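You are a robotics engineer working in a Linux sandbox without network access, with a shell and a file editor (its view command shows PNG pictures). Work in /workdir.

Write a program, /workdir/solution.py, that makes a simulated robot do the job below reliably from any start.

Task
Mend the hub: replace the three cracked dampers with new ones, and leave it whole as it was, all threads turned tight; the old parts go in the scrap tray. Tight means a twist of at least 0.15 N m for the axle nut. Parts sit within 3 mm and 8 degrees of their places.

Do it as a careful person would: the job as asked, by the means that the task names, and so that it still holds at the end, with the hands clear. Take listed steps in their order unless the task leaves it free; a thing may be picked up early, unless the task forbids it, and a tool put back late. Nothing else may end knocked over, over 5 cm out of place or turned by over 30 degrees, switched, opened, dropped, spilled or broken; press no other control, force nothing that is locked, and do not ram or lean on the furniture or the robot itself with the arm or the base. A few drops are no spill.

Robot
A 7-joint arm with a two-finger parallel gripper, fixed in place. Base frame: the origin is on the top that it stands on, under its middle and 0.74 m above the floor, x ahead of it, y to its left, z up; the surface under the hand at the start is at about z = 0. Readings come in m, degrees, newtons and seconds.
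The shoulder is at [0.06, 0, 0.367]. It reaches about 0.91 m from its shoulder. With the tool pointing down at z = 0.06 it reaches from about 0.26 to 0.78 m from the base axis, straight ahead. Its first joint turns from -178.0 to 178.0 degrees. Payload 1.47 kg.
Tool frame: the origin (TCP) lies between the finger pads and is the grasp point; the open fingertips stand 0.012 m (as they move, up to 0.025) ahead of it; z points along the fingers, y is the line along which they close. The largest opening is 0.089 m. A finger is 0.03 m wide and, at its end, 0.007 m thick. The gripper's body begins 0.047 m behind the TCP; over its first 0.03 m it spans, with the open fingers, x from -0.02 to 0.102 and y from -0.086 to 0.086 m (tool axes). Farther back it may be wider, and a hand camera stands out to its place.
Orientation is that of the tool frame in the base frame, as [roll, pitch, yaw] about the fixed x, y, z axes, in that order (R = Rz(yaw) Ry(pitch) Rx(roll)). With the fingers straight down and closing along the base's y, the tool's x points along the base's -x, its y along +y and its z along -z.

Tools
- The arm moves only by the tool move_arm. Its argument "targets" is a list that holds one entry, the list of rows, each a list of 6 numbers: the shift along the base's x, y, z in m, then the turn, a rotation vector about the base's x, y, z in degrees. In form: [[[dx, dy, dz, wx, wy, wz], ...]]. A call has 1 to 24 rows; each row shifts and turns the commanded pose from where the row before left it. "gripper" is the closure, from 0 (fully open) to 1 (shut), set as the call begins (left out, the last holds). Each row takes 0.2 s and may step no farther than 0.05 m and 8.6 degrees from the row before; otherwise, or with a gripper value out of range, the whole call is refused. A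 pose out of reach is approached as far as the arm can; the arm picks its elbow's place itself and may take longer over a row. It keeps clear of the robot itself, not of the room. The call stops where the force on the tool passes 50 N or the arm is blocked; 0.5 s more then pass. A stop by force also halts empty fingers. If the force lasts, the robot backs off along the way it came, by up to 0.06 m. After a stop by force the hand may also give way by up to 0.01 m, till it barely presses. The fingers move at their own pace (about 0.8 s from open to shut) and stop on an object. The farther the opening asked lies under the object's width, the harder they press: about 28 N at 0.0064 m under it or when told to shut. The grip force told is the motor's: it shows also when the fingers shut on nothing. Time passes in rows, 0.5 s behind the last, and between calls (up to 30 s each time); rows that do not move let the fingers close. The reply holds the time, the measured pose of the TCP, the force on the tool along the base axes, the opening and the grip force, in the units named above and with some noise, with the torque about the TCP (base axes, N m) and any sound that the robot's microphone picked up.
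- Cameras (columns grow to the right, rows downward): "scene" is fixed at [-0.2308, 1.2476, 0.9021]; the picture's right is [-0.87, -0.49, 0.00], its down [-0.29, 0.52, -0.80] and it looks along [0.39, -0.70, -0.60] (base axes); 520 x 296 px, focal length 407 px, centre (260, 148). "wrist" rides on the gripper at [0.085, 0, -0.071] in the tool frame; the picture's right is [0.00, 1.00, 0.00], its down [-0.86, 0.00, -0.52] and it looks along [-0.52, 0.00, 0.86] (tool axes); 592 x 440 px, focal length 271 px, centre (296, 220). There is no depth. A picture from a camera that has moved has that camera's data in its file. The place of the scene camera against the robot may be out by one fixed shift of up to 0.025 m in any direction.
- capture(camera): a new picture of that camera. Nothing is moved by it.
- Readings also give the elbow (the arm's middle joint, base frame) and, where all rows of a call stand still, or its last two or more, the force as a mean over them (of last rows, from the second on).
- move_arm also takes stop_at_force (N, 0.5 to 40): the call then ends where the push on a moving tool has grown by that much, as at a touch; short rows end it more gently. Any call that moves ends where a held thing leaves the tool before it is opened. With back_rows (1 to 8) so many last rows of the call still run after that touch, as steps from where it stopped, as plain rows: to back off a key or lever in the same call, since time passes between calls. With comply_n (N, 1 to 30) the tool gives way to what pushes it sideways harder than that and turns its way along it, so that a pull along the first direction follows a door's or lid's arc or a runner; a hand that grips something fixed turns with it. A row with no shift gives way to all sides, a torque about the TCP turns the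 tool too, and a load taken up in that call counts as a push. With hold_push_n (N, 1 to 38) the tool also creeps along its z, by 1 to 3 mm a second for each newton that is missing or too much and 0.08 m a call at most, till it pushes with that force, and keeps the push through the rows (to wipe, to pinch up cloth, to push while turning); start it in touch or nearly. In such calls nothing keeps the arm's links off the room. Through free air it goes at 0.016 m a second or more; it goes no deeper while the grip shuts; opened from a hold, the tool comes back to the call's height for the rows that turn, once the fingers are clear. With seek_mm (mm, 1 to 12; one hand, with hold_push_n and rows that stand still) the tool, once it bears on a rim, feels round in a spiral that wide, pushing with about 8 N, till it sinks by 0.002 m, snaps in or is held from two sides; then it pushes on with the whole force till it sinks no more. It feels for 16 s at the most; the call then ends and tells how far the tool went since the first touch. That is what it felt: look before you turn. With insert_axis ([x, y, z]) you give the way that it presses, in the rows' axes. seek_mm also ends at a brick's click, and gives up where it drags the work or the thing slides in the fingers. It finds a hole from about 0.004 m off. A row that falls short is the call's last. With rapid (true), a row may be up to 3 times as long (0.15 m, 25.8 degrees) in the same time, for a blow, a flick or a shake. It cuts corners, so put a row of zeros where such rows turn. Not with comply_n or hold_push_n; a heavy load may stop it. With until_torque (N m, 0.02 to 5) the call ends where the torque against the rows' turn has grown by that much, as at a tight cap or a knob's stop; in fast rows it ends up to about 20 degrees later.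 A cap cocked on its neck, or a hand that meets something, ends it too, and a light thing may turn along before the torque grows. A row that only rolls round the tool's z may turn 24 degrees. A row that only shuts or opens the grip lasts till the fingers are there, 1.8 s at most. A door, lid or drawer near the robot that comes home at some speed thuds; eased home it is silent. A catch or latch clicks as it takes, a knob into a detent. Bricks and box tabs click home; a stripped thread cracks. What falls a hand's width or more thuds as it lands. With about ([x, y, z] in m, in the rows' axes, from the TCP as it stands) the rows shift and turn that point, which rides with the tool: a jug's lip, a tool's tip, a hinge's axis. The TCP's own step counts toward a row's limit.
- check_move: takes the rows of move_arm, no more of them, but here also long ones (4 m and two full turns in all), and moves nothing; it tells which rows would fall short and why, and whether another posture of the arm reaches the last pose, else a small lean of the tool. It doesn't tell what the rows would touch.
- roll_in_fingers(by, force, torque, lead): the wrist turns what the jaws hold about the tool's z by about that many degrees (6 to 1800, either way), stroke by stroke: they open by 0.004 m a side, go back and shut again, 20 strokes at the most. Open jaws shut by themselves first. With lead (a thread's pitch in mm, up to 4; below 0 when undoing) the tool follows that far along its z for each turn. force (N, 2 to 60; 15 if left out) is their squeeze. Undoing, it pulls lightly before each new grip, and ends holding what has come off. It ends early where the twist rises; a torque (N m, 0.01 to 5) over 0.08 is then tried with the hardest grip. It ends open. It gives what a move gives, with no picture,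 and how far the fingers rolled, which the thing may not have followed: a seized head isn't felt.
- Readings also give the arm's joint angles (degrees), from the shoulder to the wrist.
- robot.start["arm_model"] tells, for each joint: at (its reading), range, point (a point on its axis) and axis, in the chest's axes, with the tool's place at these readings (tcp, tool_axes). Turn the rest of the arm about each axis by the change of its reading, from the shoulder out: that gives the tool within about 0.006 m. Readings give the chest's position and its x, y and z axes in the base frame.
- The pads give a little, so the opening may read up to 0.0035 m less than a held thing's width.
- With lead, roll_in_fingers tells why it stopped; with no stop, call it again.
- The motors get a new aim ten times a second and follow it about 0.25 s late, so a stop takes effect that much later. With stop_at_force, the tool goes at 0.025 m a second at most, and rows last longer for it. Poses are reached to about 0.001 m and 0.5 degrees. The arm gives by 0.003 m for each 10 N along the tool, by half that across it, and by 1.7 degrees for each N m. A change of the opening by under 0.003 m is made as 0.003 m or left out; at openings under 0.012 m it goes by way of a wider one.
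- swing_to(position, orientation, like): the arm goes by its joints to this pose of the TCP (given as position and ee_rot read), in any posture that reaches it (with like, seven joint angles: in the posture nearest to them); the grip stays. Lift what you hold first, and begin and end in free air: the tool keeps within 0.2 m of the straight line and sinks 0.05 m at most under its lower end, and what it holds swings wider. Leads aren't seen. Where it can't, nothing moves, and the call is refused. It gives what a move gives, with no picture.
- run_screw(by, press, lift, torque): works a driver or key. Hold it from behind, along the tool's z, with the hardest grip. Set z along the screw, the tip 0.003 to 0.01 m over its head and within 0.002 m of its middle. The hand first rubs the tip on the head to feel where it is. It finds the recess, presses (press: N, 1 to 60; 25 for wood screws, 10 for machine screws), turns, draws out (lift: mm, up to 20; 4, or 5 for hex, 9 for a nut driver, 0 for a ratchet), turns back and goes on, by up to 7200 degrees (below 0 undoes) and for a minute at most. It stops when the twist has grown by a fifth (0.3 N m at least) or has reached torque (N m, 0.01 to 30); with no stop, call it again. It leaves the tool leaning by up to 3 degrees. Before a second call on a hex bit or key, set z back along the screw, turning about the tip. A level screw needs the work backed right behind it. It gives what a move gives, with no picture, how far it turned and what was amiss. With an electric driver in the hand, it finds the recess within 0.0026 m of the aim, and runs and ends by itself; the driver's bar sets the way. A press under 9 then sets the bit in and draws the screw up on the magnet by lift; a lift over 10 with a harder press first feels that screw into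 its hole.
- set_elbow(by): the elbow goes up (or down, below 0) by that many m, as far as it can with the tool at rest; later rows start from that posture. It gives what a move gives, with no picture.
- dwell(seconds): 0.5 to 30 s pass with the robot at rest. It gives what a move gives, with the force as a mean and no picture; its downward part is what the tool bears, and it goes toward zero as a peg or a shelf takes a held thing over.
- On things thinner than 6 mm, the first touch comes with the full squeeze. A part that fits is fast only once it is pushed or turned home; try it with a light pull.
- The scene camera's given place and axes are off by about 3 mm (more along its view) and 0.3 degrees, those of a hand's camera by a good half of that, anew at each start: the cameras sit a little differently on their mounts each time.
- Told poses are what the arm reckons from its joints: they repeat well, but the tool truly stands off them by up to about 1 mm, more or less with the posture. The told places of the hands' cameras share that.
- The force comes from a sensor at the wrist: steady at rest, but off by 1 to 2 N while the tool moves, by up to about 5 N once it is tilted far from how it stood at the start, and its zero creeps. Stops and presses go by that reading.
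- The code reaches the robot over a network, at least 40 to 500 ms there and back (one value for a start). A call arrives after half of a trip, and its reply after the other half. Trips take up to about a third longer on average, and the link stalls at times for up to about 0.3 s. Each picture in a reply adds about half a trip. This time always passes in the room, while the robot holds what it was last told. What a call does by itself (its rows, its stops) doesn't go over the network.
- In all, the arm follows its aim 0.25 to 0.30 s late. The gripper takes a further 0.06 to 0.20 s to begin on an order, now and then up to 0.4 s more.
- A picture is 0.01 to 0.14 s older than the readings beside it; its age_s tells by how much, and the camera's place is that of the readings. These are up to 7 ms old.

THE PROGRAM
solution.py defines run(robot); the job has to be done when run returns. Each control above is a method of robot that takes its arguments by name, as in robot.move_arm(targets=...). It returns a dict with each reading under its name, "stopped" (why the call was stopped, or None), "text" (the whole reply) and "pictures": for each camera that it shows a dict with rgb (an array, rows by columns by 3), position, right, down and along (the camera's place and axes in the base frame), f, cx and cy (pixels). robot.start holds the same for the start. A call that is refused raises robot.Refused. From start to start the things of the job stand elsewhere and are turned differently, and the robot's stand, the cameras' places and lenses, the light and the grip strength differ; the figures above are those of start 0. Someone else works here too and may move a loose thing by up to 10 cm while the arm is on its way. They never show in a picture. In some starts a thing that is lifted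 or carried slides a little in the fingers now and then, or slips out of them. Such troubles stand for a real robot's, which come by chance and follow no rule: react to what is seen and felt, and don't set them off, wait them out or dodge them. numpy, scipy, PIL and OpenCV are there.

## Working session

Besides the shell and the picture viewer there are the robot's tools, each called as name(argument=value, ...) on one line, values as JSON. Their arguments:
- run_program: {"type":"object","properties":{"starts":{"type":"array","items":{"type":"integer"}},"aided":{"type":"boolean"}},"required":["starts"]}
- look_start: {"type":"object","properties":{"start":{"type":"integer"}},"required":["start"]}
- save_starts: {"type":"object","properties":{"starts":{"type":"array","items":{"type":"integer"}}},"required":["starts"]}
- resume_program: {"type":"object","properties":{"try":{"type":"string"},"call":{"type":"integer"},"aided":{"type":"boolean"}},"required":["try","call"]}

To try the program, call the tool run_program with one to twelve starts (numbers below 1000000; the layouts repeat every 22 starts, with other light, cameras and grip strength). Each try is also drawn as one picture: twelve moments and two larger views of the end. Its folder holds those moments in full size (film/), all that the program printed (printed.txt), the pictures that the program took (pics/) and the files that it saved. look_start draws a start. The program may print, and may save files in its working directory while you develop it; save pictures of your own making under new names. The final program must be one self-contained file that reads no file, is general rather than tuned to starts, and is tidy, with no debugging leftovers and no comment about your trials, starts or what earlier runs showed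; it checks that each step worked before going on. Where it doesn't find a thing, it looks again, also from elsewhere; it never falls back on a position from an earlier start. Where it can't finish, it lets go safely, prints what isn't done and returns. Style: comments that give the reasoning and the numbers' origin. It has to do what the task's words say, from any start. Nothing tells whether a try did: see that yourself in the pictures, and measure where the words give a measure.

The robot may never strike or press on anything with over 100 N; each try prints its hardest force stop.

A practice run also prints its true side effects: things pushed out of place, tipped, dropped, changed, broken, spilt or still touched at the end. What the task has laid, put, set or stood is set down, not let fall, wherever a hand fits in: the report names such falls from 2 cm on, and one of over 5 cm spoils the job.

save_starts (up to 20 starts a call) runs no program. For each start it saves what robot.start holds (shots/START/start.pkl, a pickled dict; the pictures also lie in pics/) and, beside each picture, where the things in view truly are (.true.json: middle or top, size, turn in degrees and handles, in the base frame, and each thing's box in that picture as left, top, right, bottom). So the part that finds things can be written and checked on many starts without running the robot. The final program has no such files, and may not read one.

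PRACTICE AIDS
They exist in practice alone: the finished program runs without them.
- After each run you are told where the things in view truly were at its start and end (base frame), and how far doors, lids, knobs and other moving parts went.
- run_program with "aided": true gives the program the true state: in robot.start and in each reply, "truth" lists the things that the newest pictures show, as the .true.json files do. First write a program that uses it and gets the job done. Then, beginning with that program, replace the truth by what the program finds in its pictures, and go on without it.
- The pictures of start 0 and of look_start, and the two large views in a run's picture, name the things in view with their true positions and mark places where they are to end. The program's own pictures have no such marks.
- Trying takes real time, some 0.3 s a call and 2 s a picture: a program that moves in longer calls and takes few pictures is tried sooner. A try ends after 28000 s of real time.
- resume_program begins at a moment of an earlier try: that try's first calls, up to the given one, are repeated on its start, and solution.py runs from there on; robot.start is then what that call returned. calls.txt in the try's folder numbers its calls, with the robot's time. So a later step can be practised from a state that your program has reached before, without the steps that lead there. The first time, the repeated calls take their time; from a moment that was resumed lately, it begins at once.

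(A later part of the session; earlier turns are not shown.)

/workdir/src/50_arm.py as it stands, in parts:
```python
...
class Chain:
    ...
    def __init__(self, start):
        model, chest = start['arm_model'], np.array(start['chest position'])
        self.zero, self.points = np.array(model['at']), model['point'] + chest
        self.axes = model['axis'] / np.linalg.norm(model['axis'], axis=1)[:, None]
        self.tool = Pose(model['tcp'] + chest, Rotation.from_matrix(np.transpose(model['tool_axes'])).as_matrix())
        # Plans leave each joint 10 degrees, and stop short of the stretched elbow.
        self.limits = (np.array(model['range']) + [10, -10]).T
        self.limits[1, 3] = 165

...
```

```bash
        if np.linalg.norm(tool.p - self.arm.pose.p) > 0.003 or not -0.004 < self.arm.shut() - width < 0.007:
            part.known = False
            raise Mishap(f'the jaws missed the {part.kind.name}')

    def lift(self, part, height):
        """Lift the part in the jaws slowly, till its bottom is at this height."""
        grip = self.arm.pose.inverse() @ part.pose
        self.held, self.grip = part, grip.shifted([0, -(grip @ part.kind.middle)[1], 0])
        part.known = part.fitted = False
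        self.chosen = None
        self.arm.glide(self.arm.pose.shifted((height - part.kind.bottom(part.pose)) * UP), 0.012)
        self.look()

    def held_bottom(self):
        return self.held.kind.bottom(self.arm.pose @ self.grip)

    def let_go(self):
        """Open the jaws and draw back; gives the part, at the pose that it was let go in."""
        part, self.held = self.held, None
        part.pose = self.arm.pose @ self.grip
        self.arm.open(self.arm.opening + PLAY)
        self.arm.glide(backed_off(self.arm.pose, HOVER), 0.015)
        return part

    def set_down(self, places, check=None):
        """Set the held part down at the best of (cost, place). `check` gets the view from over that place."""
        kind, width = self.held.kind, self.arm.width
        options = [(cost + 10 * dearness + abs(side) / 90, Pose.upright(place, azimuth(place) + side) @ tool, width)
                   for cost, tool in releases(kind, self.grip, width)[:4]
                   for dearness, place in places[:60] for side in range(-150, 151, 15)]
        choice = self.choose(options)
        if not choice:
            raise Mishap(f'there is no room for the {kind.name}')
        tool = choice[0]
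        self.travel(tool.shifted(HOVER * UP))
        view = self.look()
        if check:
            check(view)
        floor = self.room.floor(tool @ self.grip @ kind.middle)
        self.arm.toward(tool.shifted(0.015 * UP), 0.005, stop_at_force=TOUCH)
        self.arm.toward(tool.shifted(-0.012 * UP), 0.002, stop_at_force=TOUCH)
        if self.held_bottom() > floor + 0.012:
            self.failed.append(tool)
            raise Mishap(f'something is in the way of the {kind.name}')
        self.chosen = None
        part = self.let_go()
        part.pose, part.known = self.right_way_up(kind, self.settled(kind, part.pose)), True
        self.confirm(part)

    def recover(self):
        """After a mishap: keep hold of a part that is still in the jaws, else open them and draw back."""
        if self.chosen:
            self.failed.append(self.chosen)
        self.chosen, self.arm.width = None, 0.0
        if self.held and not self.arm.shut():
            self.held.pose, self.held = self.arm.pose @ self.grip, None
        if not self.held:
            self.arm.open(self.arm.opening + PLAY)
            if self.arm.pose.p[2] < 0.2:
                self.arm.toward(backed_off(self.arm.pose, 0.03), 0.015)
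E
cat > src/70_job.py <<'E'


# ---------------------------------------------------------------------------------------------
# The job.

LEAD = 0.00125  # the axle's thread rises this much in a turn
# The nut is turned in strokes from one side of the wrist's range to the other, by whole flats.
STROKE = 240
# Parts have about 0.0008 of room in their places: feeling round in steps of 0.0011 cannot miss.
NUDGES = sorted(((x, y) for x in range(-3, 4) for y in range(-1, 2)), key=lambda n: n[0] ** 2 + 1.5 * n[1] ** 2)[:15]
NUDGE = 0.0011


class HubJob(Worker):
    def __init__(self, robot):
        super().__init__(robot)
        self.hub, self.tray, self.board, self.leaflet = (
            self.room.add(Thing(blocks, Pose(), False)) for blocks in (HUB_BLOCKS, TRAY_BLOCKS, BOARD_BLOCKS, LEAFLET_BLOCKS))
        self.nut, self.spacer, self.sprocket, *dampers = (
            self.room.add(Part(kind, Pose())) for kind in [NUT, SPACER, SPROCKET] + 3 * [OLD_DAMPER] + 3 * [NEW_DAMPER])
        self.cracked, self.spares = dampers[:3], dampers[3:]
        self.overviews = []
        # Where each part belongs, in the hub's frame.
        self.homes = {part: Pose(z * UP) for part, z in
                      ((self.nut, NUT_SEAT), (self.spacer, SPACER_SEAT), (self.sprocket, SPROCKET_SEAT))}
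        for k, pair in enumerate(zip(self.cracked, self.spares)):
            self.homes.update(dict.fromkeys(pair, Pose.upright(POCKET_RADIUS * level(120 * k) + POCKET_FLOOR * UP, 120 * k)))

    def steps(self):
        """The spares are found before the hub is opened, so that it is not left open for want of them."""
        def each(verb, action, parts):
            return [(verb.format(part.kind.name), functools.partial(action, part)) for part in parts]

        stack = [self.nut, self.spacer, self.sprocket]
        return ([('find the things', self.survey), ('measure the hub', self.measure_hub)]
                + each('find a {}', self.find_spare, self.spares)
                + each('take the {} off', self.put_aside, stack)
                + [('find the pockets', self.find_pockets)]
                + each('put a {} in the tray', self.scrap, self.cracked)
                + each('fit a {}', self.fit_part, self.spares)
                + each('put the {} back', self.fit_part, stack[:0:-1])
                + [('screw the axle nut on tight', self.screw_on), ('check the work', self.check_work)])

    def home(self, part):
        return self.hub.pose @ self.homes[part]

    # -- Finding

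    def survey(self):
        """Find the hub by its ring of bolts, and round it the tray, the board and the leaflet."""
        start = azimuth(self.arm.pose.p)
        sides = iter((0, 30, -30, 60, -60, 90, -90, 15, -15))
        while not self.hub.known:
            side = next(sides, None)
            if side is None:
                raise Mishap('the hub is not to be found')
            view = self.overview(np.clip(start + side, -120, 120))
            self.overviews.append(view)
            for pose in find_bolt_circle(view, SPROCKET_SEAT)[:1]:
                self.hub.pose, rating, _ = fit(CLOSED_HUB, pose.shifted(-SPROCKET_SEAT * UP), [view], FLAT)
                self.hub.known = rating > 0.4
        hub, shift = self.hub.pose.p, 3 * len(self.overviews) % 11
        self.overviews += [self.overview(azimuth(hub) + side + shift) for side in (-40, -5, 30)]
        self.room.map_bench(self.overviews)
        for thing, finder in ((self.tray, find_tray), (self.board, find_board), (self.leaflet, find_leaflet)):
            thing.pose, score = finder(self.overviews, hub, 0.45)
            thing.known = score > 1.0
        if not (self.tray.known and self.board.known and self.leaflet.known):
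            raise Mishap('the tray, the board or the leaflet is not to be found')
        self.room.out_of_bounds.append(self.leaflet)
        self.lowest = 0.045

    def measure_hub(self):
        """Views from all round and from two heights agree only with the camera's true seat, so they give that too."""
        views, centre = [], self.hub.pose.p
        for height, side in ((0.30, 0), (0.17, -90), (0.17, 0), (0.17, 90)):
            self.travel(Pose(centre + height * UP, pointing_down(azimuth(centre) + side)))
            views.append(self.look())
        pose, rating, mount = fit(CLOSED_HUB, self.hub.pose, views, [0.005, 0.005, 0, 0, 0, 3], (10, 8, 6, 4, 3, 2, 1.5),
                                  mount_slack=[0.002, 0.002, 0.003, 0.2, 0.2, 0.2])
        if rating < 0.5:
            raise Mishap('the hub does not look as it should')
        self.hub.pose, self.mount = pose, mount
        for part in (self.spacer, self.sprocket):
            part.pose, part.known, part.fitted = self.home(part), True, True
        if not self.is_fitted(self.nut, views):
            raise Mishap('the axle nut is not to be seen')

    def is_fitted(self, part, views):
        """Whether the views show the part in its place (the nut: anywhere on the thread); if so, that is noted."""
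        kind, home = part.kind, self.home(part)
        poses = [home]
        if part is self.nut:
            poses = [home @ Pose.upright(z * UP, yaw) for z in (0, 0.004, 0.008) for yaw in range(0, 60, 10)]
        pose, rating = best_fit(kind.fitted_shape, poses, views, 0.001, [0.0005, 0.0005, 0.002, 0, 0, 3])
        high = pose.p[2] - home.p[2]
        if rating > kind.sure and span(pose.p, home.p) < 0.003 and (part is self.nut or high < 0.003):
            part.pose = Pose([*home.p[:2], max(pose.p[2], home.p[2])], pose.R) if part is self.nut else home
            part.known = part.fitted = True
            return True
        return False

    def hub_views(self):
        return [view for view in (self.look_at(self.hub.pose.p + 0.08 * UP, 0.19, side) for side in (-60, 60)) if view]

    def locate_part(self, part):
        """Make sure that a part's place is known. One that was lost over the hub may have dropped into its place."""
        if part.known or part is self.held:
            return
        if span(part.pose.p, self.hub.pose.p) > 0.08 or not self.is_fitted(part, self.hub_views()):
            self.find(part)

    def find_spare(self, part):
        part.pose = self.board.pose
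        self.find(part, self.overviews)

    def right_way_up(self, kind, pose):
        """A spare that stands on edge beside the board has tipped off it: its top is the face turned away."""
        away = level(heading_of(pose.p - self.board.pose.p))
        turned_over = pose @ Pose(2 * kind.middle * UP, np.diag([1, -1, -1]))
        return turned_over if kind.two_sided and pose.R[:, 2] @ (UP + 0.5 * away) < 0 else pose

    def find_pockets(self):
        """The pockets lie under every other bolt of the sprocket: the cracked dampers show which."""
        views = self.hub_views()

        def rating(hub):
            return sum(rate(OLD_DAMPER.fitted_shape, hub @ self.homes[part], views) for part in self.cracked)

        other = self.hub.pose @ Pose.upright((0, 0, 0), 60)
        if rating(other) > rating(self.hub.pose):
            self.hub.pose, self.homes[self.sprocket] = other, Pose.upright(SPROCKET_SEAT * UP, -60)
        for part in self.cracked:
            part.pose = self.home(part)
        if not any([self.is_fitted(part, views) for part in self.cracked]):
            raise Mishap('the cracked dampers are not to be seen')

    # -- Taking apart

    def take(self, part):
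        """Have the part in hand, clear of the hub."""
        if part is self.held:
            return
        on_axle = span(part.pose.p, self.hub.pose.p) < 0.005
        if part is self.nut and part.fitted:
            self.pinch(part, -STROKE / 2)
            self.unscrew()
        else:
            self.pinch(part)
        self.lift(part, AXLE_TOP + 0.01 if on_axle else part.kind.bottom(part.pose) + 0.035)

    def park(self):
        """Set the held part down on the bare bench, where the hand has room for the other parts too."""
        others = [part.middle for part in self.homes if part.known and not part.fitted and part not in self.cracked]
        radius = np.abs(self.held.kind.high[:2]).max()
        self.set_down(self.room.free_places(radius, self.hub.pose.p, [self.hub.pose.p] + others))

    def put_aside(self, part):
        self.locate_part(part)
        if part is self.held or self.hub.gaps(part.middle[None])[0] < 0.04 + part.kind.high[0]:
            self.take(part)
            self.park()

    def in_tray(self, part):
        x, y, z = self.tray.pose.inverse() @ part.middle
        return part.known and abs(x) < 0.09 and abs(y) < 0.07 and z < TRAY_RIM

    def check_tray(self, view):
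        """The tray is loose, and may have been moved with all that is in it."""
        pose, score = find_tray([view], self.tray.pose.p, 0.15)
        pose = Pose.upright(pose.p, self.tray.pose.yaw + wrap(pose.yaw - self.tray.pose.yaw, 180))
        if score > 0.8 and (span(pose.p, self.tray.pose.p) > 0.008 or abs(wrap(pose.yaw - self.tray.pose.yaw)) > 5):
            for part in filter(self.in_tray, self.homes):
                part.pose = pose @ self.tray.pose.inverse() @ part.pose
            self.tray.pose, self.chosen = pose, None
            raise Mishap('the tray has been moved')

    def scrap(self, part):
        self.locate_part(part)
        if self.in_tray(part):
            return
        self.take(part)
        others = [other.middle for other in self.homes if self.in_tray(other)]
        # Three fit in a row along the tray; the ends first.
        spots = [(abs(y) + abs(0.052 - abs(x)) / 2, self.tray.pose @ [x, y, TRAY_FLOOR])
                 for x in np.linspace(-0.052, 0.052, 7) for y in (-0.03, -0.015, 0, 0.015, 0.03)]
        self.set_down([spot for spot in spots if all(span(spot[1], other) > 0.05 for other in others)], self.check_tray)
        if not self.in_tray(part):
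            raise Mishap('a cracked damper is not in the tray')

    # -- Putting together

    def can_seat(self):
        """Whether the held part sits about as in a seating grasp, so that the fingers will clear the hub."""
        tool, wanted = self.grip.inverse(), seating_grasps(self.held.kind)[0]
        facing = len(self.held.kind.headings) > 1 or abs(tool.yaw) < 15
        return (facing and angle_between(tool.R[:, 2], -UP) < 12 and span(tool.p, wanted.p) < 0.01
                and -0.004 < tool.p[2] - wanted.p[2] < 0.008)

    def take_for_seating(self, part):
        """A part that lies badly or far off is first set down nearer and more upright; twice is enough for any."""
        for _ in range(4):
            self.take(part)
            if self.can_seat():
                return
            self.park()
        raise Mishap(f'the {part.kind.name} will not come upright')

    def seat(self, goal, entry, depth):
        """Lower the held part till its bottom is at `depth` or under; at the height `entry` it goes in or meets a rim."""
        def tool(height, nudge=Pose()):
            pose = Pose([*goal.p[:2], height], goal.R) @ self.grip.inverse()
            return Pose(pose.p + pose.R @ nudge.p, pose.R)

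        part = self.held
        self.travel(tool(entry + 0.015))
        self.look()
        if not self.can_seat():
            raise Mishap(f'the {part.kind.name} has slid in the fingers')
        for x, y in NUDGES:
            nudge = Pose([x * NUDGE, y * NUDGE, 0])
            self.arm.toward(tool(entry + 0.005, nudge), 0.004, stop_at_force=TOUCH + 4)
            self.arm.toward(tool(goal.p[2] - 0.006, nudge), 0.002, stop_at_force=TOUCH)
            if self.held_bottom() < depth:
                return
        raise Mishap(f'the {part.kind.name} does not go in')

    def round_goal(self, part, side):
        """The place of a part that fits at any yaw, turned so that the camera comes to this side."""
        centre = self.home(part).p
        return Pose.upright(centre, azimuth(centre) + side - self.grip.inverse().yaw)

    def fit_part(self, part):
        self.locate_part(part)
        if part.fitted:
            return
        self.take_for_seating(part)
        goal = self.round_goal(part, 0) if part is self.spacer else self.home(part)
        self.seat(goal, HUB_TOP if part in self.spares else AXLE_TOP, goal.p[2] + 0.003)
        self.let_go()
        if not self.is_fitted(part, [self.look()]):
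            raise Mishap(f'the {part.kind.name} does not sit as it should')

    # -- The nut

    def turn_nut(self, degrees, pace, **options):
        """Turn the nut (anticlockwise from above), following its thread. Tells whether the turn was stopped."""
        grip = self.arm.pose.inverse() @ self.nut.pose
        stopped = self.arm.step(LEAD * degrees / 360 * UP, degrees * UP, turn_pace=pace, rapid=True, **options)
        self.nut.pose = self.arm.pose @ grip
        return stopped

    def regrip_nut(self, side):
        """Open, turn by whole flats till the camera is at this side, and shut again."""
        back = 60 * round((side - wrap(self.arm.pose.yaw - azimuth(self.arm.pose.p))) / 60)
        self.arm.open(NUT.width + PLAY)
        self.arm.step(rotation=back * UP, turn_pace=24)
        if abs(self.arm.shut() - NUT.width) > 0.004:
            self.nut.known = False
            raise Mishap('the jaws missed the axle nut')

    def nut_holds(self):
        """Pull by 0.003: the arm gives that much for 10 N, and a free nut weighs next to nothing."""
        before = self.arm.load()
        self.arm.step(0.003 * UP)
        holds = before - self.arm.load() > 3
        self.arm.step(-0.003 * UP)
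        return holds

    def unscrew(self):
        """Ends with the nut free in the jaws. The thread holds it for about 0.008 of the axle."""
        for stroke in range(14):
            if stroke:
                self.regrip_nut(-STROKE / 2)
                self.turn_nut(STROKE, 24)
            else:
                self.turn_nut(24, 4)
                self.turn_nut(STROKE - 24, 24)
            if self.nut.pose.p[2] > NUT_SEAT + 0.005 and not self.nut_holds():
                return
        self.nut.known = False
        raise Mishap('the axle nut does not come off')

    def screw_on(self):
        nut, centre = self.nut, self.hub.pose.p
        self.locate_part(nut)
        if not nut.fitted:
            self.take_for_seating(nut)
            self.seat(self.round_goal(nut, STROKE / 2), AXLE_TOP, AXLE_TOP - 0.004)
            self.let_go()
            nut.pose, nut.known, nut.fitted = Pose.upright([*centre[:2], nut.pose.p[2]], nut.pose.yaw), True, True
        self.pinch(nut, STROKE / 2)
        self.arm.step(-0.001 * UP)
        for stroke in range(16):
            if stroke:
                self.regrip_nut(STROKE / 2)
            flats = self.arm.opening
            stopped = self.turn_nut(-STROKE, 12, until_torque=0.2)
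            if (stopped or self.arm.opening > flats + 0.001) and self.tighten(flats):
                break
        else:
            nut.known = False
            raise Mishap('the axle nut does not tighten')
        self.arm.open(NUT.width + PLAY)
        self.arm.glide(backed_off(self.arm.pose, HOVER), 0.015)

    def tighten(self, flats):
        """Turn on in small steps till the nut's corners pry the jaws apart, which takes about 0.3 N m."""
        twists = []
        for _ in range(8):
            self.turn_nut(-2.5, 2.5)
            twists.append(self.arm.reply['moment'][2])
            if self.arm.opening > flats + 0.0007:
                break
        # One reading is good to 0.07 N m.
        for _ in range(4):
            self.arm.load()
            twists.append(self.arm.reply['moment'][2])
        return np.mean(twists[-5:]) > 0.2

    def check_work(self):
        views = self.hub_views()
        if not all(self.is_fitted(part, views) for part in (self.sprocket, self.nut)) or self.nut.pose.p[2] > NUT_SEAT + 0.002:
            raise Mishap('the hub is not whole')

    # -- The whole

    def persist(self, step):
        """Try a step till it works, six times at the most. Gives what went wrong last, or None."""
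        trouble = None
        for _ in range(6):
            try:
                if trouble:
                    self.recover()
                step()
                return None
            except (Mishap, self.arm.robot.Refused) as mishap:
                trouble = mishap
        return trouble

    def stand_back(self):
        """Set down what is still held, and lift the hand clear."""
        if self.held:
            self.park()
        self.arm.toward(self.lifted(self.arm.pose, 0.25, self.arm.joints)[0])


def run(robot):
    job = HubJob(robot)
    steps = job.steps()
    for i, (_, step) in enumerate(steps):
        trouble = job.persist(step)
        if trouble:
            print(f'Stopped, as {trouble}. Not done:', '; '.join(name for name, _ in steps[i:]))
            job.persist(job.recover)
            break
    else:
        print('The hub is mended.')
    job.persist(job.stand_back)
E
cat > dev.py <<'E'


# ===================================== development harness =====================================
import pickle, os, sys, traceback
RESUME = None      # path of a state file
STOP_AFTER = None  # index of the last step
exec(open('/workdir/devcfg.py').read()) if os.path.exists('/workdir/devcfg.py') else None
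LOG = open('log.txt', 'w', buffering=1)
D = dict(n=0, t=0, depth=0, truth=[], pics=0, job=None, notes=[])
def log(*a): print('%6.1f %4d' % (D['t'], D['n']), '  ' * D['depth'], *a, file=LOG)
def fp(p): return '(%.1f %.1f %.1f | y%.1f t%.1f)' % (*(p.p * 1000), p.yaw, p.tilt)
def fg(p): return '(%.2f %.2f %.2f | %s)' % (*(p.p * 1000), rotation_vector(p.R @ np.diag([1., -1, -1]) @ turn(UP, -round(heading_of((p.R @ np.diag([1., -1, -1]))[:, 0]) / 15) * 15)).round(1))
NAMES = {'spacer': 'spacer collar', 'sprocket': 'rear sprocket'}
def truth_of(kind, pose):
    mid = pose @ kind.middle
    c = [t for t in D['truth'] if t['name'] == NAMES.get(kind.name, kind.name) and 'centre' in t]
    if not c: return ''
    t = min(c, key=lambda t: np.linalg.norm(t['centre'] - mid))
    return 'TRUTH d=%s yaw %s tilt %s' % (((mid - t['centre']) * 1000).round(1), t['yaw'], t['tilt'])
class Spy:
    def __init__(s, robot): s._r = robot; s.start = robot.start; s.Refused = robot.Refused
    def __getattr__(s, name):
        f = getattr(s._r, name)
        def call(**kw):
            D['n'] += 1
            try: r = f(**kw)
            except s._r.Refused as e:
                log('REFUSED', name, e); raise
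            if 'truth' in r: D['truth'] = r['truth']
            if name == 'capture':
                job = D['job']; D['pics'] += 1
                pic = dict(r['pictures']['wrist']); pic.pop('rgb')
                pickle.dump(dict(pic=pic, truth=r.get('truth'), opening=job.arm.opening, n=D['n'], mount=job.mount and (job.mount.p, job.mount.R),
                                 held=job.held and job.held.kind.name, grip=job.held and (job.grip.p, job.grip.R)), open('v%04d.pkl' % D['n'], 'wb'))
                log('capture')
            else:
                D['t'] = r['t']
                extra = [l for l in r['text'].split('\n') if not l.startswith(('t:', 'position', 'ee_rot', 'force', 'mean force', 'moment', 'grip_w', 'finger_f', 'joint angles', 'elbow', 'chest', 'joints allow'))]
                arg = {k: v for k, v in kw.items() if k not in ('targets', 'position', 'orientation', 'like')}
                if 'targets' in kw:
                    rows = np.array(kw['targets'][0]); arg['d'] = '%dx %s %s' % (len(rows), (rows.sum(0)[:3] * 1000).round(1), rows.sum(0)[3:].round(1))
                if 'like' in kw: arg['dq'] = np.abs(np.array(kw['like']) - r['joint angles']).max().round(1); arg['q'] = np.round(r['joint angles']).astype(int).tolist()
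                log('.', name, arg, '->', (np.array(r['position']) * 1000).round(1), 'F', r.get('mean force', r['force']), 'Mz', r['moment'][2], 'w', r['grip_width'], 'ff', r['finger_force'], extra or '')
            return r
        return call
def traced(cls, name, after=None):
    f = getattr(cls, name)
    def g(self, *a, **k):
        log(name, *[x.kind.name for x in a if isinstance(x, Part)], *[np.round(x, 3) for x in a if isinstance(x, (np.ndarray, float, int))])
        D['depth'] += 1
        try:
            r = f(self, *a, **k)
            if after: log('=', after(self, r, *a))
            return r
        except Mishap as e:
            if not getattr(e, 'logged', 0):
                log('MISHAP', e); e.logged = 1; D['notes'].append('%.0fs #%d %s: %s' % (D['t'], D['n'], name, e))
            raise
        finally: D['depth'] -= 1
    setattr(cls, name, g)
_best_fit, _fit = best_fit, fit
def best_fit(shape, poses, views, *a, **k):
    r = _best_fit(shape, poses, views, *a, **k); log('  best_fit', fp(r[0]), 'rating %.2f' % r[1]); return r
def _wrap_finder(f):
    def g(*a):
        r = f(*a); log(f.__name__, fp(r[0]), 'score %.2f' % r[1]); return r
    return g
find_tray, find_board, find_leaflet = map(_wrap_finder, (find_tray, find_board, find_leaflet))
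_part = lambda s, r, part, *a: '%s %s %s' % (r if r is not None else '', fp(part.pose), truth_of(part.kind, part.pose))
for _n in ('confirm', 'examine'): traced(Worker, _n, _part)
traced(HubJob, 'is_fitted', _part)
traced(Worker, 'measure_grip', lambda s, r, v: '%s rate %.2f %s' % (fg(s.grip), rate(s.held.kind.shape, v.tool @ s.grip, [v]), truth_of(s.held.kind, v.tool @ s.grip)))
traced(Worker, 'choose_grasp', lambda s, r, *a: '%s w %.3f' % (fp(r[0]), r[1]))
traced(HubJob, 'measure_hub', lambda s, r: '%s mount %s %s' % (fp(s.hub.pose), (s.mount.p * 1000).round(1), rotation_vector(s.mount.R).round(2)))
traced(HubJob, 'seat', lambda s, r, goal, *a: 'above goal %.1f' % ((s.held_bottom() - goal.p[2]) * 1000))
traced(Worker, 'held_bottom', lambda s, r: '%.1f' % (r * 1000))
for _n in ('travel', 'find', 'pinch', 'lift', 'set_down', 'let_go', 'recover'): traced(Worker, _n)
for _n in ('survey', 'find_pockets', 'put_aside', 'scrap', 'fit_part', 'screw_on', 'check_work', 'unscrew', 'take_for_seating'): traced(HubJob, _n)
for _n in ('nut_holds', 'tighten', 'can_seat'): traced(HubJob, _n, lambda s, r, *a: r)
def _things(job): return [(t.pose.p, t.pose.R, t.known, getattr(t, 'fitted', None)) for t in job.room.things]
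def save_state(job, i):
    st = dict(i=i, n=D['n'], things=_things(job), mount=job.mount and (job.mount.p, job.mount.R), lowest=job.lowest, bare=np.packbits(job.room.bare),
              to_cloth=job.room.to_cloth.astype('f2'), to_edge=job.room.to_edge.astype('f2'), start={k: v for k, v in D['start'].items() if k != 'pictures'},
              homes=[(h.p, h.R) for h in job.homes.values()], reply={k: v for k, v in job.arm.reply.items() if k != 'pictures'})
    import gzip; pickle.dump(st, gzip.open('state%02d.pk' % i, 'wb'))
def load_state(job, st):
    for t, (p, R, known, fitted) in zip(job.room.things, st['things']):
        t.pose, t.known = Pose(p, R), known
        if fitted is not None: t.fitted = fitted
    job.mount = st['mount'] and Pose(*st['mount']); job.lowest = st['lowest']; room = job.room
    room.bare = np.unpackbits(st['bare'])[:room.bare.size].reshape(room.bare.shape) > 0
    room.to_cloth, room.to_edge = st['to_cloth'].astype(float), st['to_edge'].astype(float); room.out_of_bounds.append(job.leaflet)
    for k, h in zip(list(job.homes), st['homes']): job.homes[k] = Pose(*h)
    job.arm.note(st['reply'])
def run(robot):
    spy = Spy(robot); first = 0
    if RESUME:
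        import gzip; st = pickle.load(gzip.open(RESUME)); spy.start = st['start']; D['n'] = st['n']; first = st['i']
    D['start'] = spy.start
    job = D['job'] = HubJob(spy)
    if RESUME: load_state(job, st)
    steps = job.steps()
    try:
        for i, (name, step) in enumerate(steps):
            if i < first: continue
            if STOP_AFTER is not None and i > STOP_AFTER: break
            save_state(job, i); log('#### STEP', i, name)
            trouble = job.persist(step)
            if trouble:
                print('STOPPED at step', i, name, ':', trouble); job.persist(job.recover); break
        else: print('MENDED')
        save_state(job, 99)
        job.persist(job.stand_back)
    except Exception:
        log(traceback.format_exc()); print(traceback.format_exc()[-900:])
    print('; '.join(D['notes'])[:900])
E
cat > build.sh <<'E'
#!/bin/bash
cd /workdir
if [ "$1" = final ]; then cat src/*.py > solution.py; else cat src/*.py dev.py > solution.py; fi
python3 -m py_compile solution.py && wc -l solution.py
E
chmod +x build.sh; ./build.sh
cat > tmp/lib.py <<'E'
import os; os.environ['OMP_NUM_THREADS']='1'
import glob,pickle,gzip,sys
for _f in sorted(glob.glob('/workdir/src/*.py')): exec(compile(open(_f).read(),_f,'exec'))
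np.set_printoptions(suppress=True,linewidth=200)
def draw(view,items,scale=3,crop=None):
    im=cv2.resize(view.rgb[:,:,::-1],None,fx=scale,fy=scale,interpolation=cv2.INTER_CUBIC)
    al=[]
    for shape,pose in items:
        idx,o=shape.edges_seen(pose.inverse()@view.camera.p)
        px=(view.project(pose@shape.points[idx])+0.5)*scale-0.5; al.append(px)
        for p,k in zip(px,o): cv2.circle(im,tuple(np.round(np.clip(p,-9999,9999)*16).astype(int).tolist()),14,(0,255,0) if k else (255,0,255),-1,cv2.LINE_AA,4)
    if crop:
        c=np.vstack(al).mean(0).astype(int); h=crop//2
        im=cv2.copyMakeBorder(im,h,h,h,h,0); c=np.clip(c,0,np.array(im.shape[1::-1])-crop); im=im[c[1]:c[1]+crop,c[0]:c[0]+crop]
    return im
def tile(ims,cols,out='/workdir/tmp/a.png'):
    ims=list(ims)
    while len(ims)%cols: ims.append(ims[0]*0)
    cv2.imwrite(out,np.vstack([np.hstack(ims[i:i+cols]) for i in range(0,len(ims),cols)]))
def RUN(r): return glob.glob('/workdir/runs/%s*'%r)[0] if not r.startswith('/') else r
def LV(run,n,blank=True):
    run=RUN(run); d=pickle.load(open('%s/v%04d.pkl'%(run,n),'rb'))
    f=[f for f in glob.glob(run+'/pics/*_wrist.png') if int(os.path.basename(f).split('_')[0])==n][0]
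    d['pic']['rgb']=cv2.imread(f)[:,:,::-1]
    v=View(d['pic'],Pose(*d['mount']) if d['mount'] else Pose()); v.d=d
    if blank: blank_out_hand(v,d['opening'],3 if d['mount'] else 8)
    return v
class Fake:
    class Refused(Exception): pass
    def __init__(s,start): s.start=start
def JOB(run,i):
    st=pickle.load(gzip.open('%s/state%02d.pk'%(RUN(run),i))); job=HubJob(Fake(st['start']))
    for t,(p,R,known,fitted) in zip(job.room.things,st['things']):
        t.pose,t.known=Pose(p,R),known
        if fitted is not None: t.fitted=fitted
    job.mount=st['mount'] and Pose(*st['mount']); job.lowest=st['lowest']; room=job.room
    room.bare=np.unpackbits(st['bare'])[:room.bare.size].reshape(room.bare.shape)>0
    room.to_cloth,room.to_edge=st['to_cloth'].astype(float),st['to_edge'].astype(float); room.out_of_bounds.append(job.leaflet)
    for k,h in zip(list(job.homes),st['homes']): job.homes[k]=Pose(*h)
    job.arm.note(st['reply']); return job
E
cat > tmp/k1.py <<'E'
exec(open('/workdir/tmp/lib.py').read())
s=pickle.load(open('/workdir/shots/0/start.pkl','rb')); c=Chain(s)
for r in (0.25,0.33,0.45,0.6,0.68,0.70,0.72,0.74):
    for z,h,p in ((0.03,0,0),(0.03,180,0),(0.15,90,0),(0.03,0,50),(0.03,90,30)):
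        t=time.time(); q=c.solve(Pose([0.06+r,0,z],pointing_down(h,p))); print(r,z,h,p,None if q is None else q.round(),round((time.time()-t)*1000,1))
print(len(hand_spheres(0.05)))
E
python3 tmp/k1.py
```

```text
1707 solution.py
0.25 0.03 0 0 [ -5.  21.  17. 165.  51.  -8. -39.] 1.8
0.25 0.03 180 0 [   5.   21.  -18.  164.  -56.   -8. -136.] 1.1
0.25 0.15 90 0 [ 69. -94. -82. 165. -84.  96. -36.] 4.4
0.25 0.03 0 50 None 4.4
0.25 0.03 90 30 [ -50.   25.   33.  158.   56.   18. -165.] 1.0
0.33 0.03 0 0 [  0.  23.   0. 155.   0.   2.   0.] 0.7
0.33 0.03 180 0 [ -13.   24.    5.  153.  -33.    4. -155.] 0.7
0.33 0.15 90 0 [  0.  -5.   0. 157.   0.  28. -90.] 0.6
0.33 0.03 0 50 None 4.3
0.33 0.03 90 30 [ -33.   28.   20.  145.   52.   25. -155.] 0.8
0.45 0.03 0 0 [  0.  33.   0. 131.   0.  16.   0.] 0.6
0.45 0.03 180 0 [ -17.   34.   14.  130.  -26.   18. -161.] 0.7
0.45 0.15 90 0 [  0.  14.   0. 133.   0.  34. -90.] 0.4
0.45 0.03 0 50 [  0.  58.  -0. 145.   0. -73.   0.] 1.1
0.45 0.03 90 30 [ -27.   39.   17.  124.   37.   31. -137.] 0.7
0.6 0.03 0 0 [ 0. 51.  0. 93.  0. 36.  0.] 0.6
0.6 0.03 180 0 [ -16.   53.   19.   92.  -25.   38. -165.] 0.7
0.6 0.15 90 0 [  0.  37.   0.  95.   0.  48. -90.] 0.4
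0.6 0.03 0 50 [  0.  59.  -0. 120.   0. -49.   0.] 1.0
0.6 0.03 90 30 [ -19.   57.   13.   87.   26.   46. -121.] 0.7
0.68 0.03 0 0 [ 0. 67.  0. 63. -0. 51.  0.] 0.7
0.68 0.03 180 0 [ -17.   71.   30.   61.  -35.   56. -165.] 0.9
0.68 0.15 90 0 [  0.  54.   0.  66.  -0.  60. -90.] 0.6
0.68 0.03 0 50 [  0.  64.  -0. 102.   0. -37.   0.] 1.0
0.68 0.03 90 30 [ -15.   74.   12.   53.   21.   61. -112.] 0.7
0.7 0.03 0 0 [ 0. 73.  0. 50. -0. 56.  0.] 0.9
0.7 0.03 180 0 [ -17.   80.   39.   48.  -44.   63. -165.] 1.1
0.7 0.15 90 0 [ -0.  60.   0.  55.  -0.  66. -90.] 0.7
0.7 0.03 0 50 [  0.  66.  -0.  97.   0. -33.   0.] 1.0
0.7 0.03 90 30 [ -13.   84.   12.   34.   19.   69. -109.] 1.0
0.72 0.03 0 0 None 4.4
0.72 0.03 180 0 None 4.4
0.72 0.15 90 0 [ -0.  70.   0.  37.  -0.  74. -90.] 0.9
0.72 0.03 0 50 [  0.  68.  -0.  92.   0. -30.   0.] 0.9
0.72 0.03 90 30 None 4.3
0.74 0.03 0 0 None 4.3
0.74 0.03 180 0 None 4.3
0.74 0.15 90 0 None 4.3
0.74 0.03 0 50 [  0.  71.  -0.  86.   0. -26.   0.] 0.8
0.74 0.03 90 30 None 4.4
182
```

```bash
cd /workdir && wc -l src/*.py dev.py && sed -i 's/self.limits\[1, 3\] = 165/self.limits[0, 3] = 40/; s/Plans leave each joint 10 degrees, and stop short of the stretched elbow./Plans leave each joint 10 degrees, and keep the elbow bent: at 40 degrees it has 0.015 m to give./' src/50_arm.py && echo "STOP_AFTER=None" > devcfg.py && ./build.sh
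```

```text
  225 src/10_vision.py
   51 src/20_fit.py
  367 src/30_things.py
  138 src/40_room.py
  142 src/50_arm.py
  309 src/60_worker.py
  359 src/70_job.py
  116 dev.py
 1707 total
1707 solution.py
```

run_program(starts=[0,2], aided=true)

```text
start 0: the program ran to its end; ended at 359 s after 216 calls; force stops 0; side effects: hub sprocket is still touched; picture: runs/015_start0/film.png
truly, at the start (base frame, m): rear hub middle [0.362, 0.386, 0.066], turned -66.0 degrees; rear sprocket middle [0.362, 0.386, 0.077], turned 24.0 degrees; new damper middle [0.288, 0.71, 0.021], turned 57.0 degrees; new damper middle [0.337, 0.62, 0.021], turned 149.0 degrees; new damper middle [0.244, 0.52, 0.021], turned 171.0 degrees; axle nut middle [0.362, 0.386, 0.12], turned -66.0 degrees; hub scrap top [0.289, 0.18, 0.004], turned -94.0 degrees; scrap tray middle [0.289, 0.18, 0.018], turned -94.0 degrees
truly, at the end (base frame, m): rear hub middle [0.362, 0.386, 0.066], turned -66.0 degrees; rear sprocket middle [0.04, 0.415, 0.021], turned 60.0 degrees; spacer collar middle [0.43, 0.252, 0.008], turned -57.0 degrees; new damper middle [0.288, 0.71, 0.021], turned 57.0 degrees; new damper middle [0.337, 0.62, 0.021], turned 149.0 degrees; new damper middle [0.244, 0.52, 0.021], turned 171.0 degrees; axle nut middle [0.221, 0.371, 0.007], turned 67.0 degrees; cracked damper middle [0.396, 0.401, 0.058], turned 24.0 degrees; cracked damper middle [0.333, 0.408, 0.058], turned 144.0 degrees; cracked damper middle [0.358, 0.35, 0.058], turned -96.0 degrees; hub scrap top [0.289, 0.18, 0.004], turned -94.0 degrees; parts board middle [0.29, 0.615, 0.005], turned -90.0 degrees; scrap tray middle [0.289, 0.18, 0.018], turned -94.0 degrees
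STOPPED at step 7 take the sprocket off : something is in the way of the sprocket
252s #139 set_down: something is in the way of the sprocket; 262s #146 set_down: something is in the way of the sprocket; 272s #153 set_down: something is in the way of the sprocket; 281s #160 set_down: something is in the way of the sprocket; 291s #167 set_down: something is in the way of the sprocket; 301s #174 set_down: something is in the way of the sprocket; 311s #181 set_down: something is in the way of the sprocket; 321s #188 set_down: something is in the way of the sprocket; 330s #195 set_down: something is in the way of the sprocket; 340s #202 set_down: something is in the way of the sprocket; 349s #209 set_down: something is in the way of the sprocket; 359s #216 set_down: something is in the way of the sprocket

start 2: the program ran to its end; ended at 333 s after 211 calls; force stops 0; side effects: hub sprocket is still touched; picture: runs/015_start2/film.png
truly, at the start (base frame, m): rear hub middle [0.508, 0.149, 0.066], turned -133.0 degrees; rear sprocket middle [0.508, 0.149, 0.077], turned -43.0 degrees; spacer collar middle [0.508, 0.149, 0.106], turned -133.0 degrees; new damper middle [0.651, 0.229, 0.021], turned -66.0 degrees; new damper middle [0.701, 0.184, 0.021], turned -57.0 degrees; new damper middle [0.844, 0.262, 0.014], turned -141.0 degrees; axle nut middle [0.508, 0.149, 0.12], turned -133.0 degrees; hub scrap top [0.361, 0.001, 0.004], turned -137.0 degrees; scrap tray middle [0.361, 0.001, 0.018], turned -137.0 degrees; leaflet middle [0.704, -0.038, 0.133], turned -138.0 degrees
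truly, at the end (base frame, m): rear hub middle [0.508, 0.149, 0.066], turned -133.0 degrees; rear sprocket middle [0.46, 0.445, 0.021], turned -9.0 degrees; spacer collar middle [0.475, 0.295, 0.008], turned -115.0 degrees; new damper middle [0.651, 0.229, 0.021], turned -66.0 degrees; new damper middle [0.701, 0.184, 0.021], turned -57.0 degrees; new damper middle [0.844, 0.262, 0.014], turned -141.0 degrees; axle nut middle [0.385, 0.22, 0.007], turned -26.0 degrees; cracked damper middle [0.535, 0.124, 0.058], turned -43.0 degrees; cracked damper middle [0.516, 0.186, 0.058], turned 77.0 degrees; cracked damper middle [0.473, 0.138, 0.058], turned -163.0 degrees; hub scrap top [0.361, 0.001, 0.004], turned -137.0 degrees; parts board middle [0.689, 0.293, 0.005], turned -130.0 degrees
STOPPED at step 7 take the sprocket off : something is in the way of the sprocket
227s #134 set_down: something is in the way of the sprocket; 237s #141 set_down: something is in the way of the sprocket; 246s #148 set_down: something is in the way of the sprocket; 256s #155 set_down: something is in the way of the sprocket; 266s #162 set_down: something is in the way of the sprocket; 275s #169 set_down: something is in the way of the sprocket; 286s #176 set_down: something is in the way of the sprocket; 295s #183 set_down: something is in the way of the sprocket; 305s #190 set_down: something is in the way of the sprocket; 314s #197 set_down: something is in the way of the sprocket; 324s #204 set_down: something is in the way of the sprocket; 333s #211 set_down: something is in the way of the sprocket
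```

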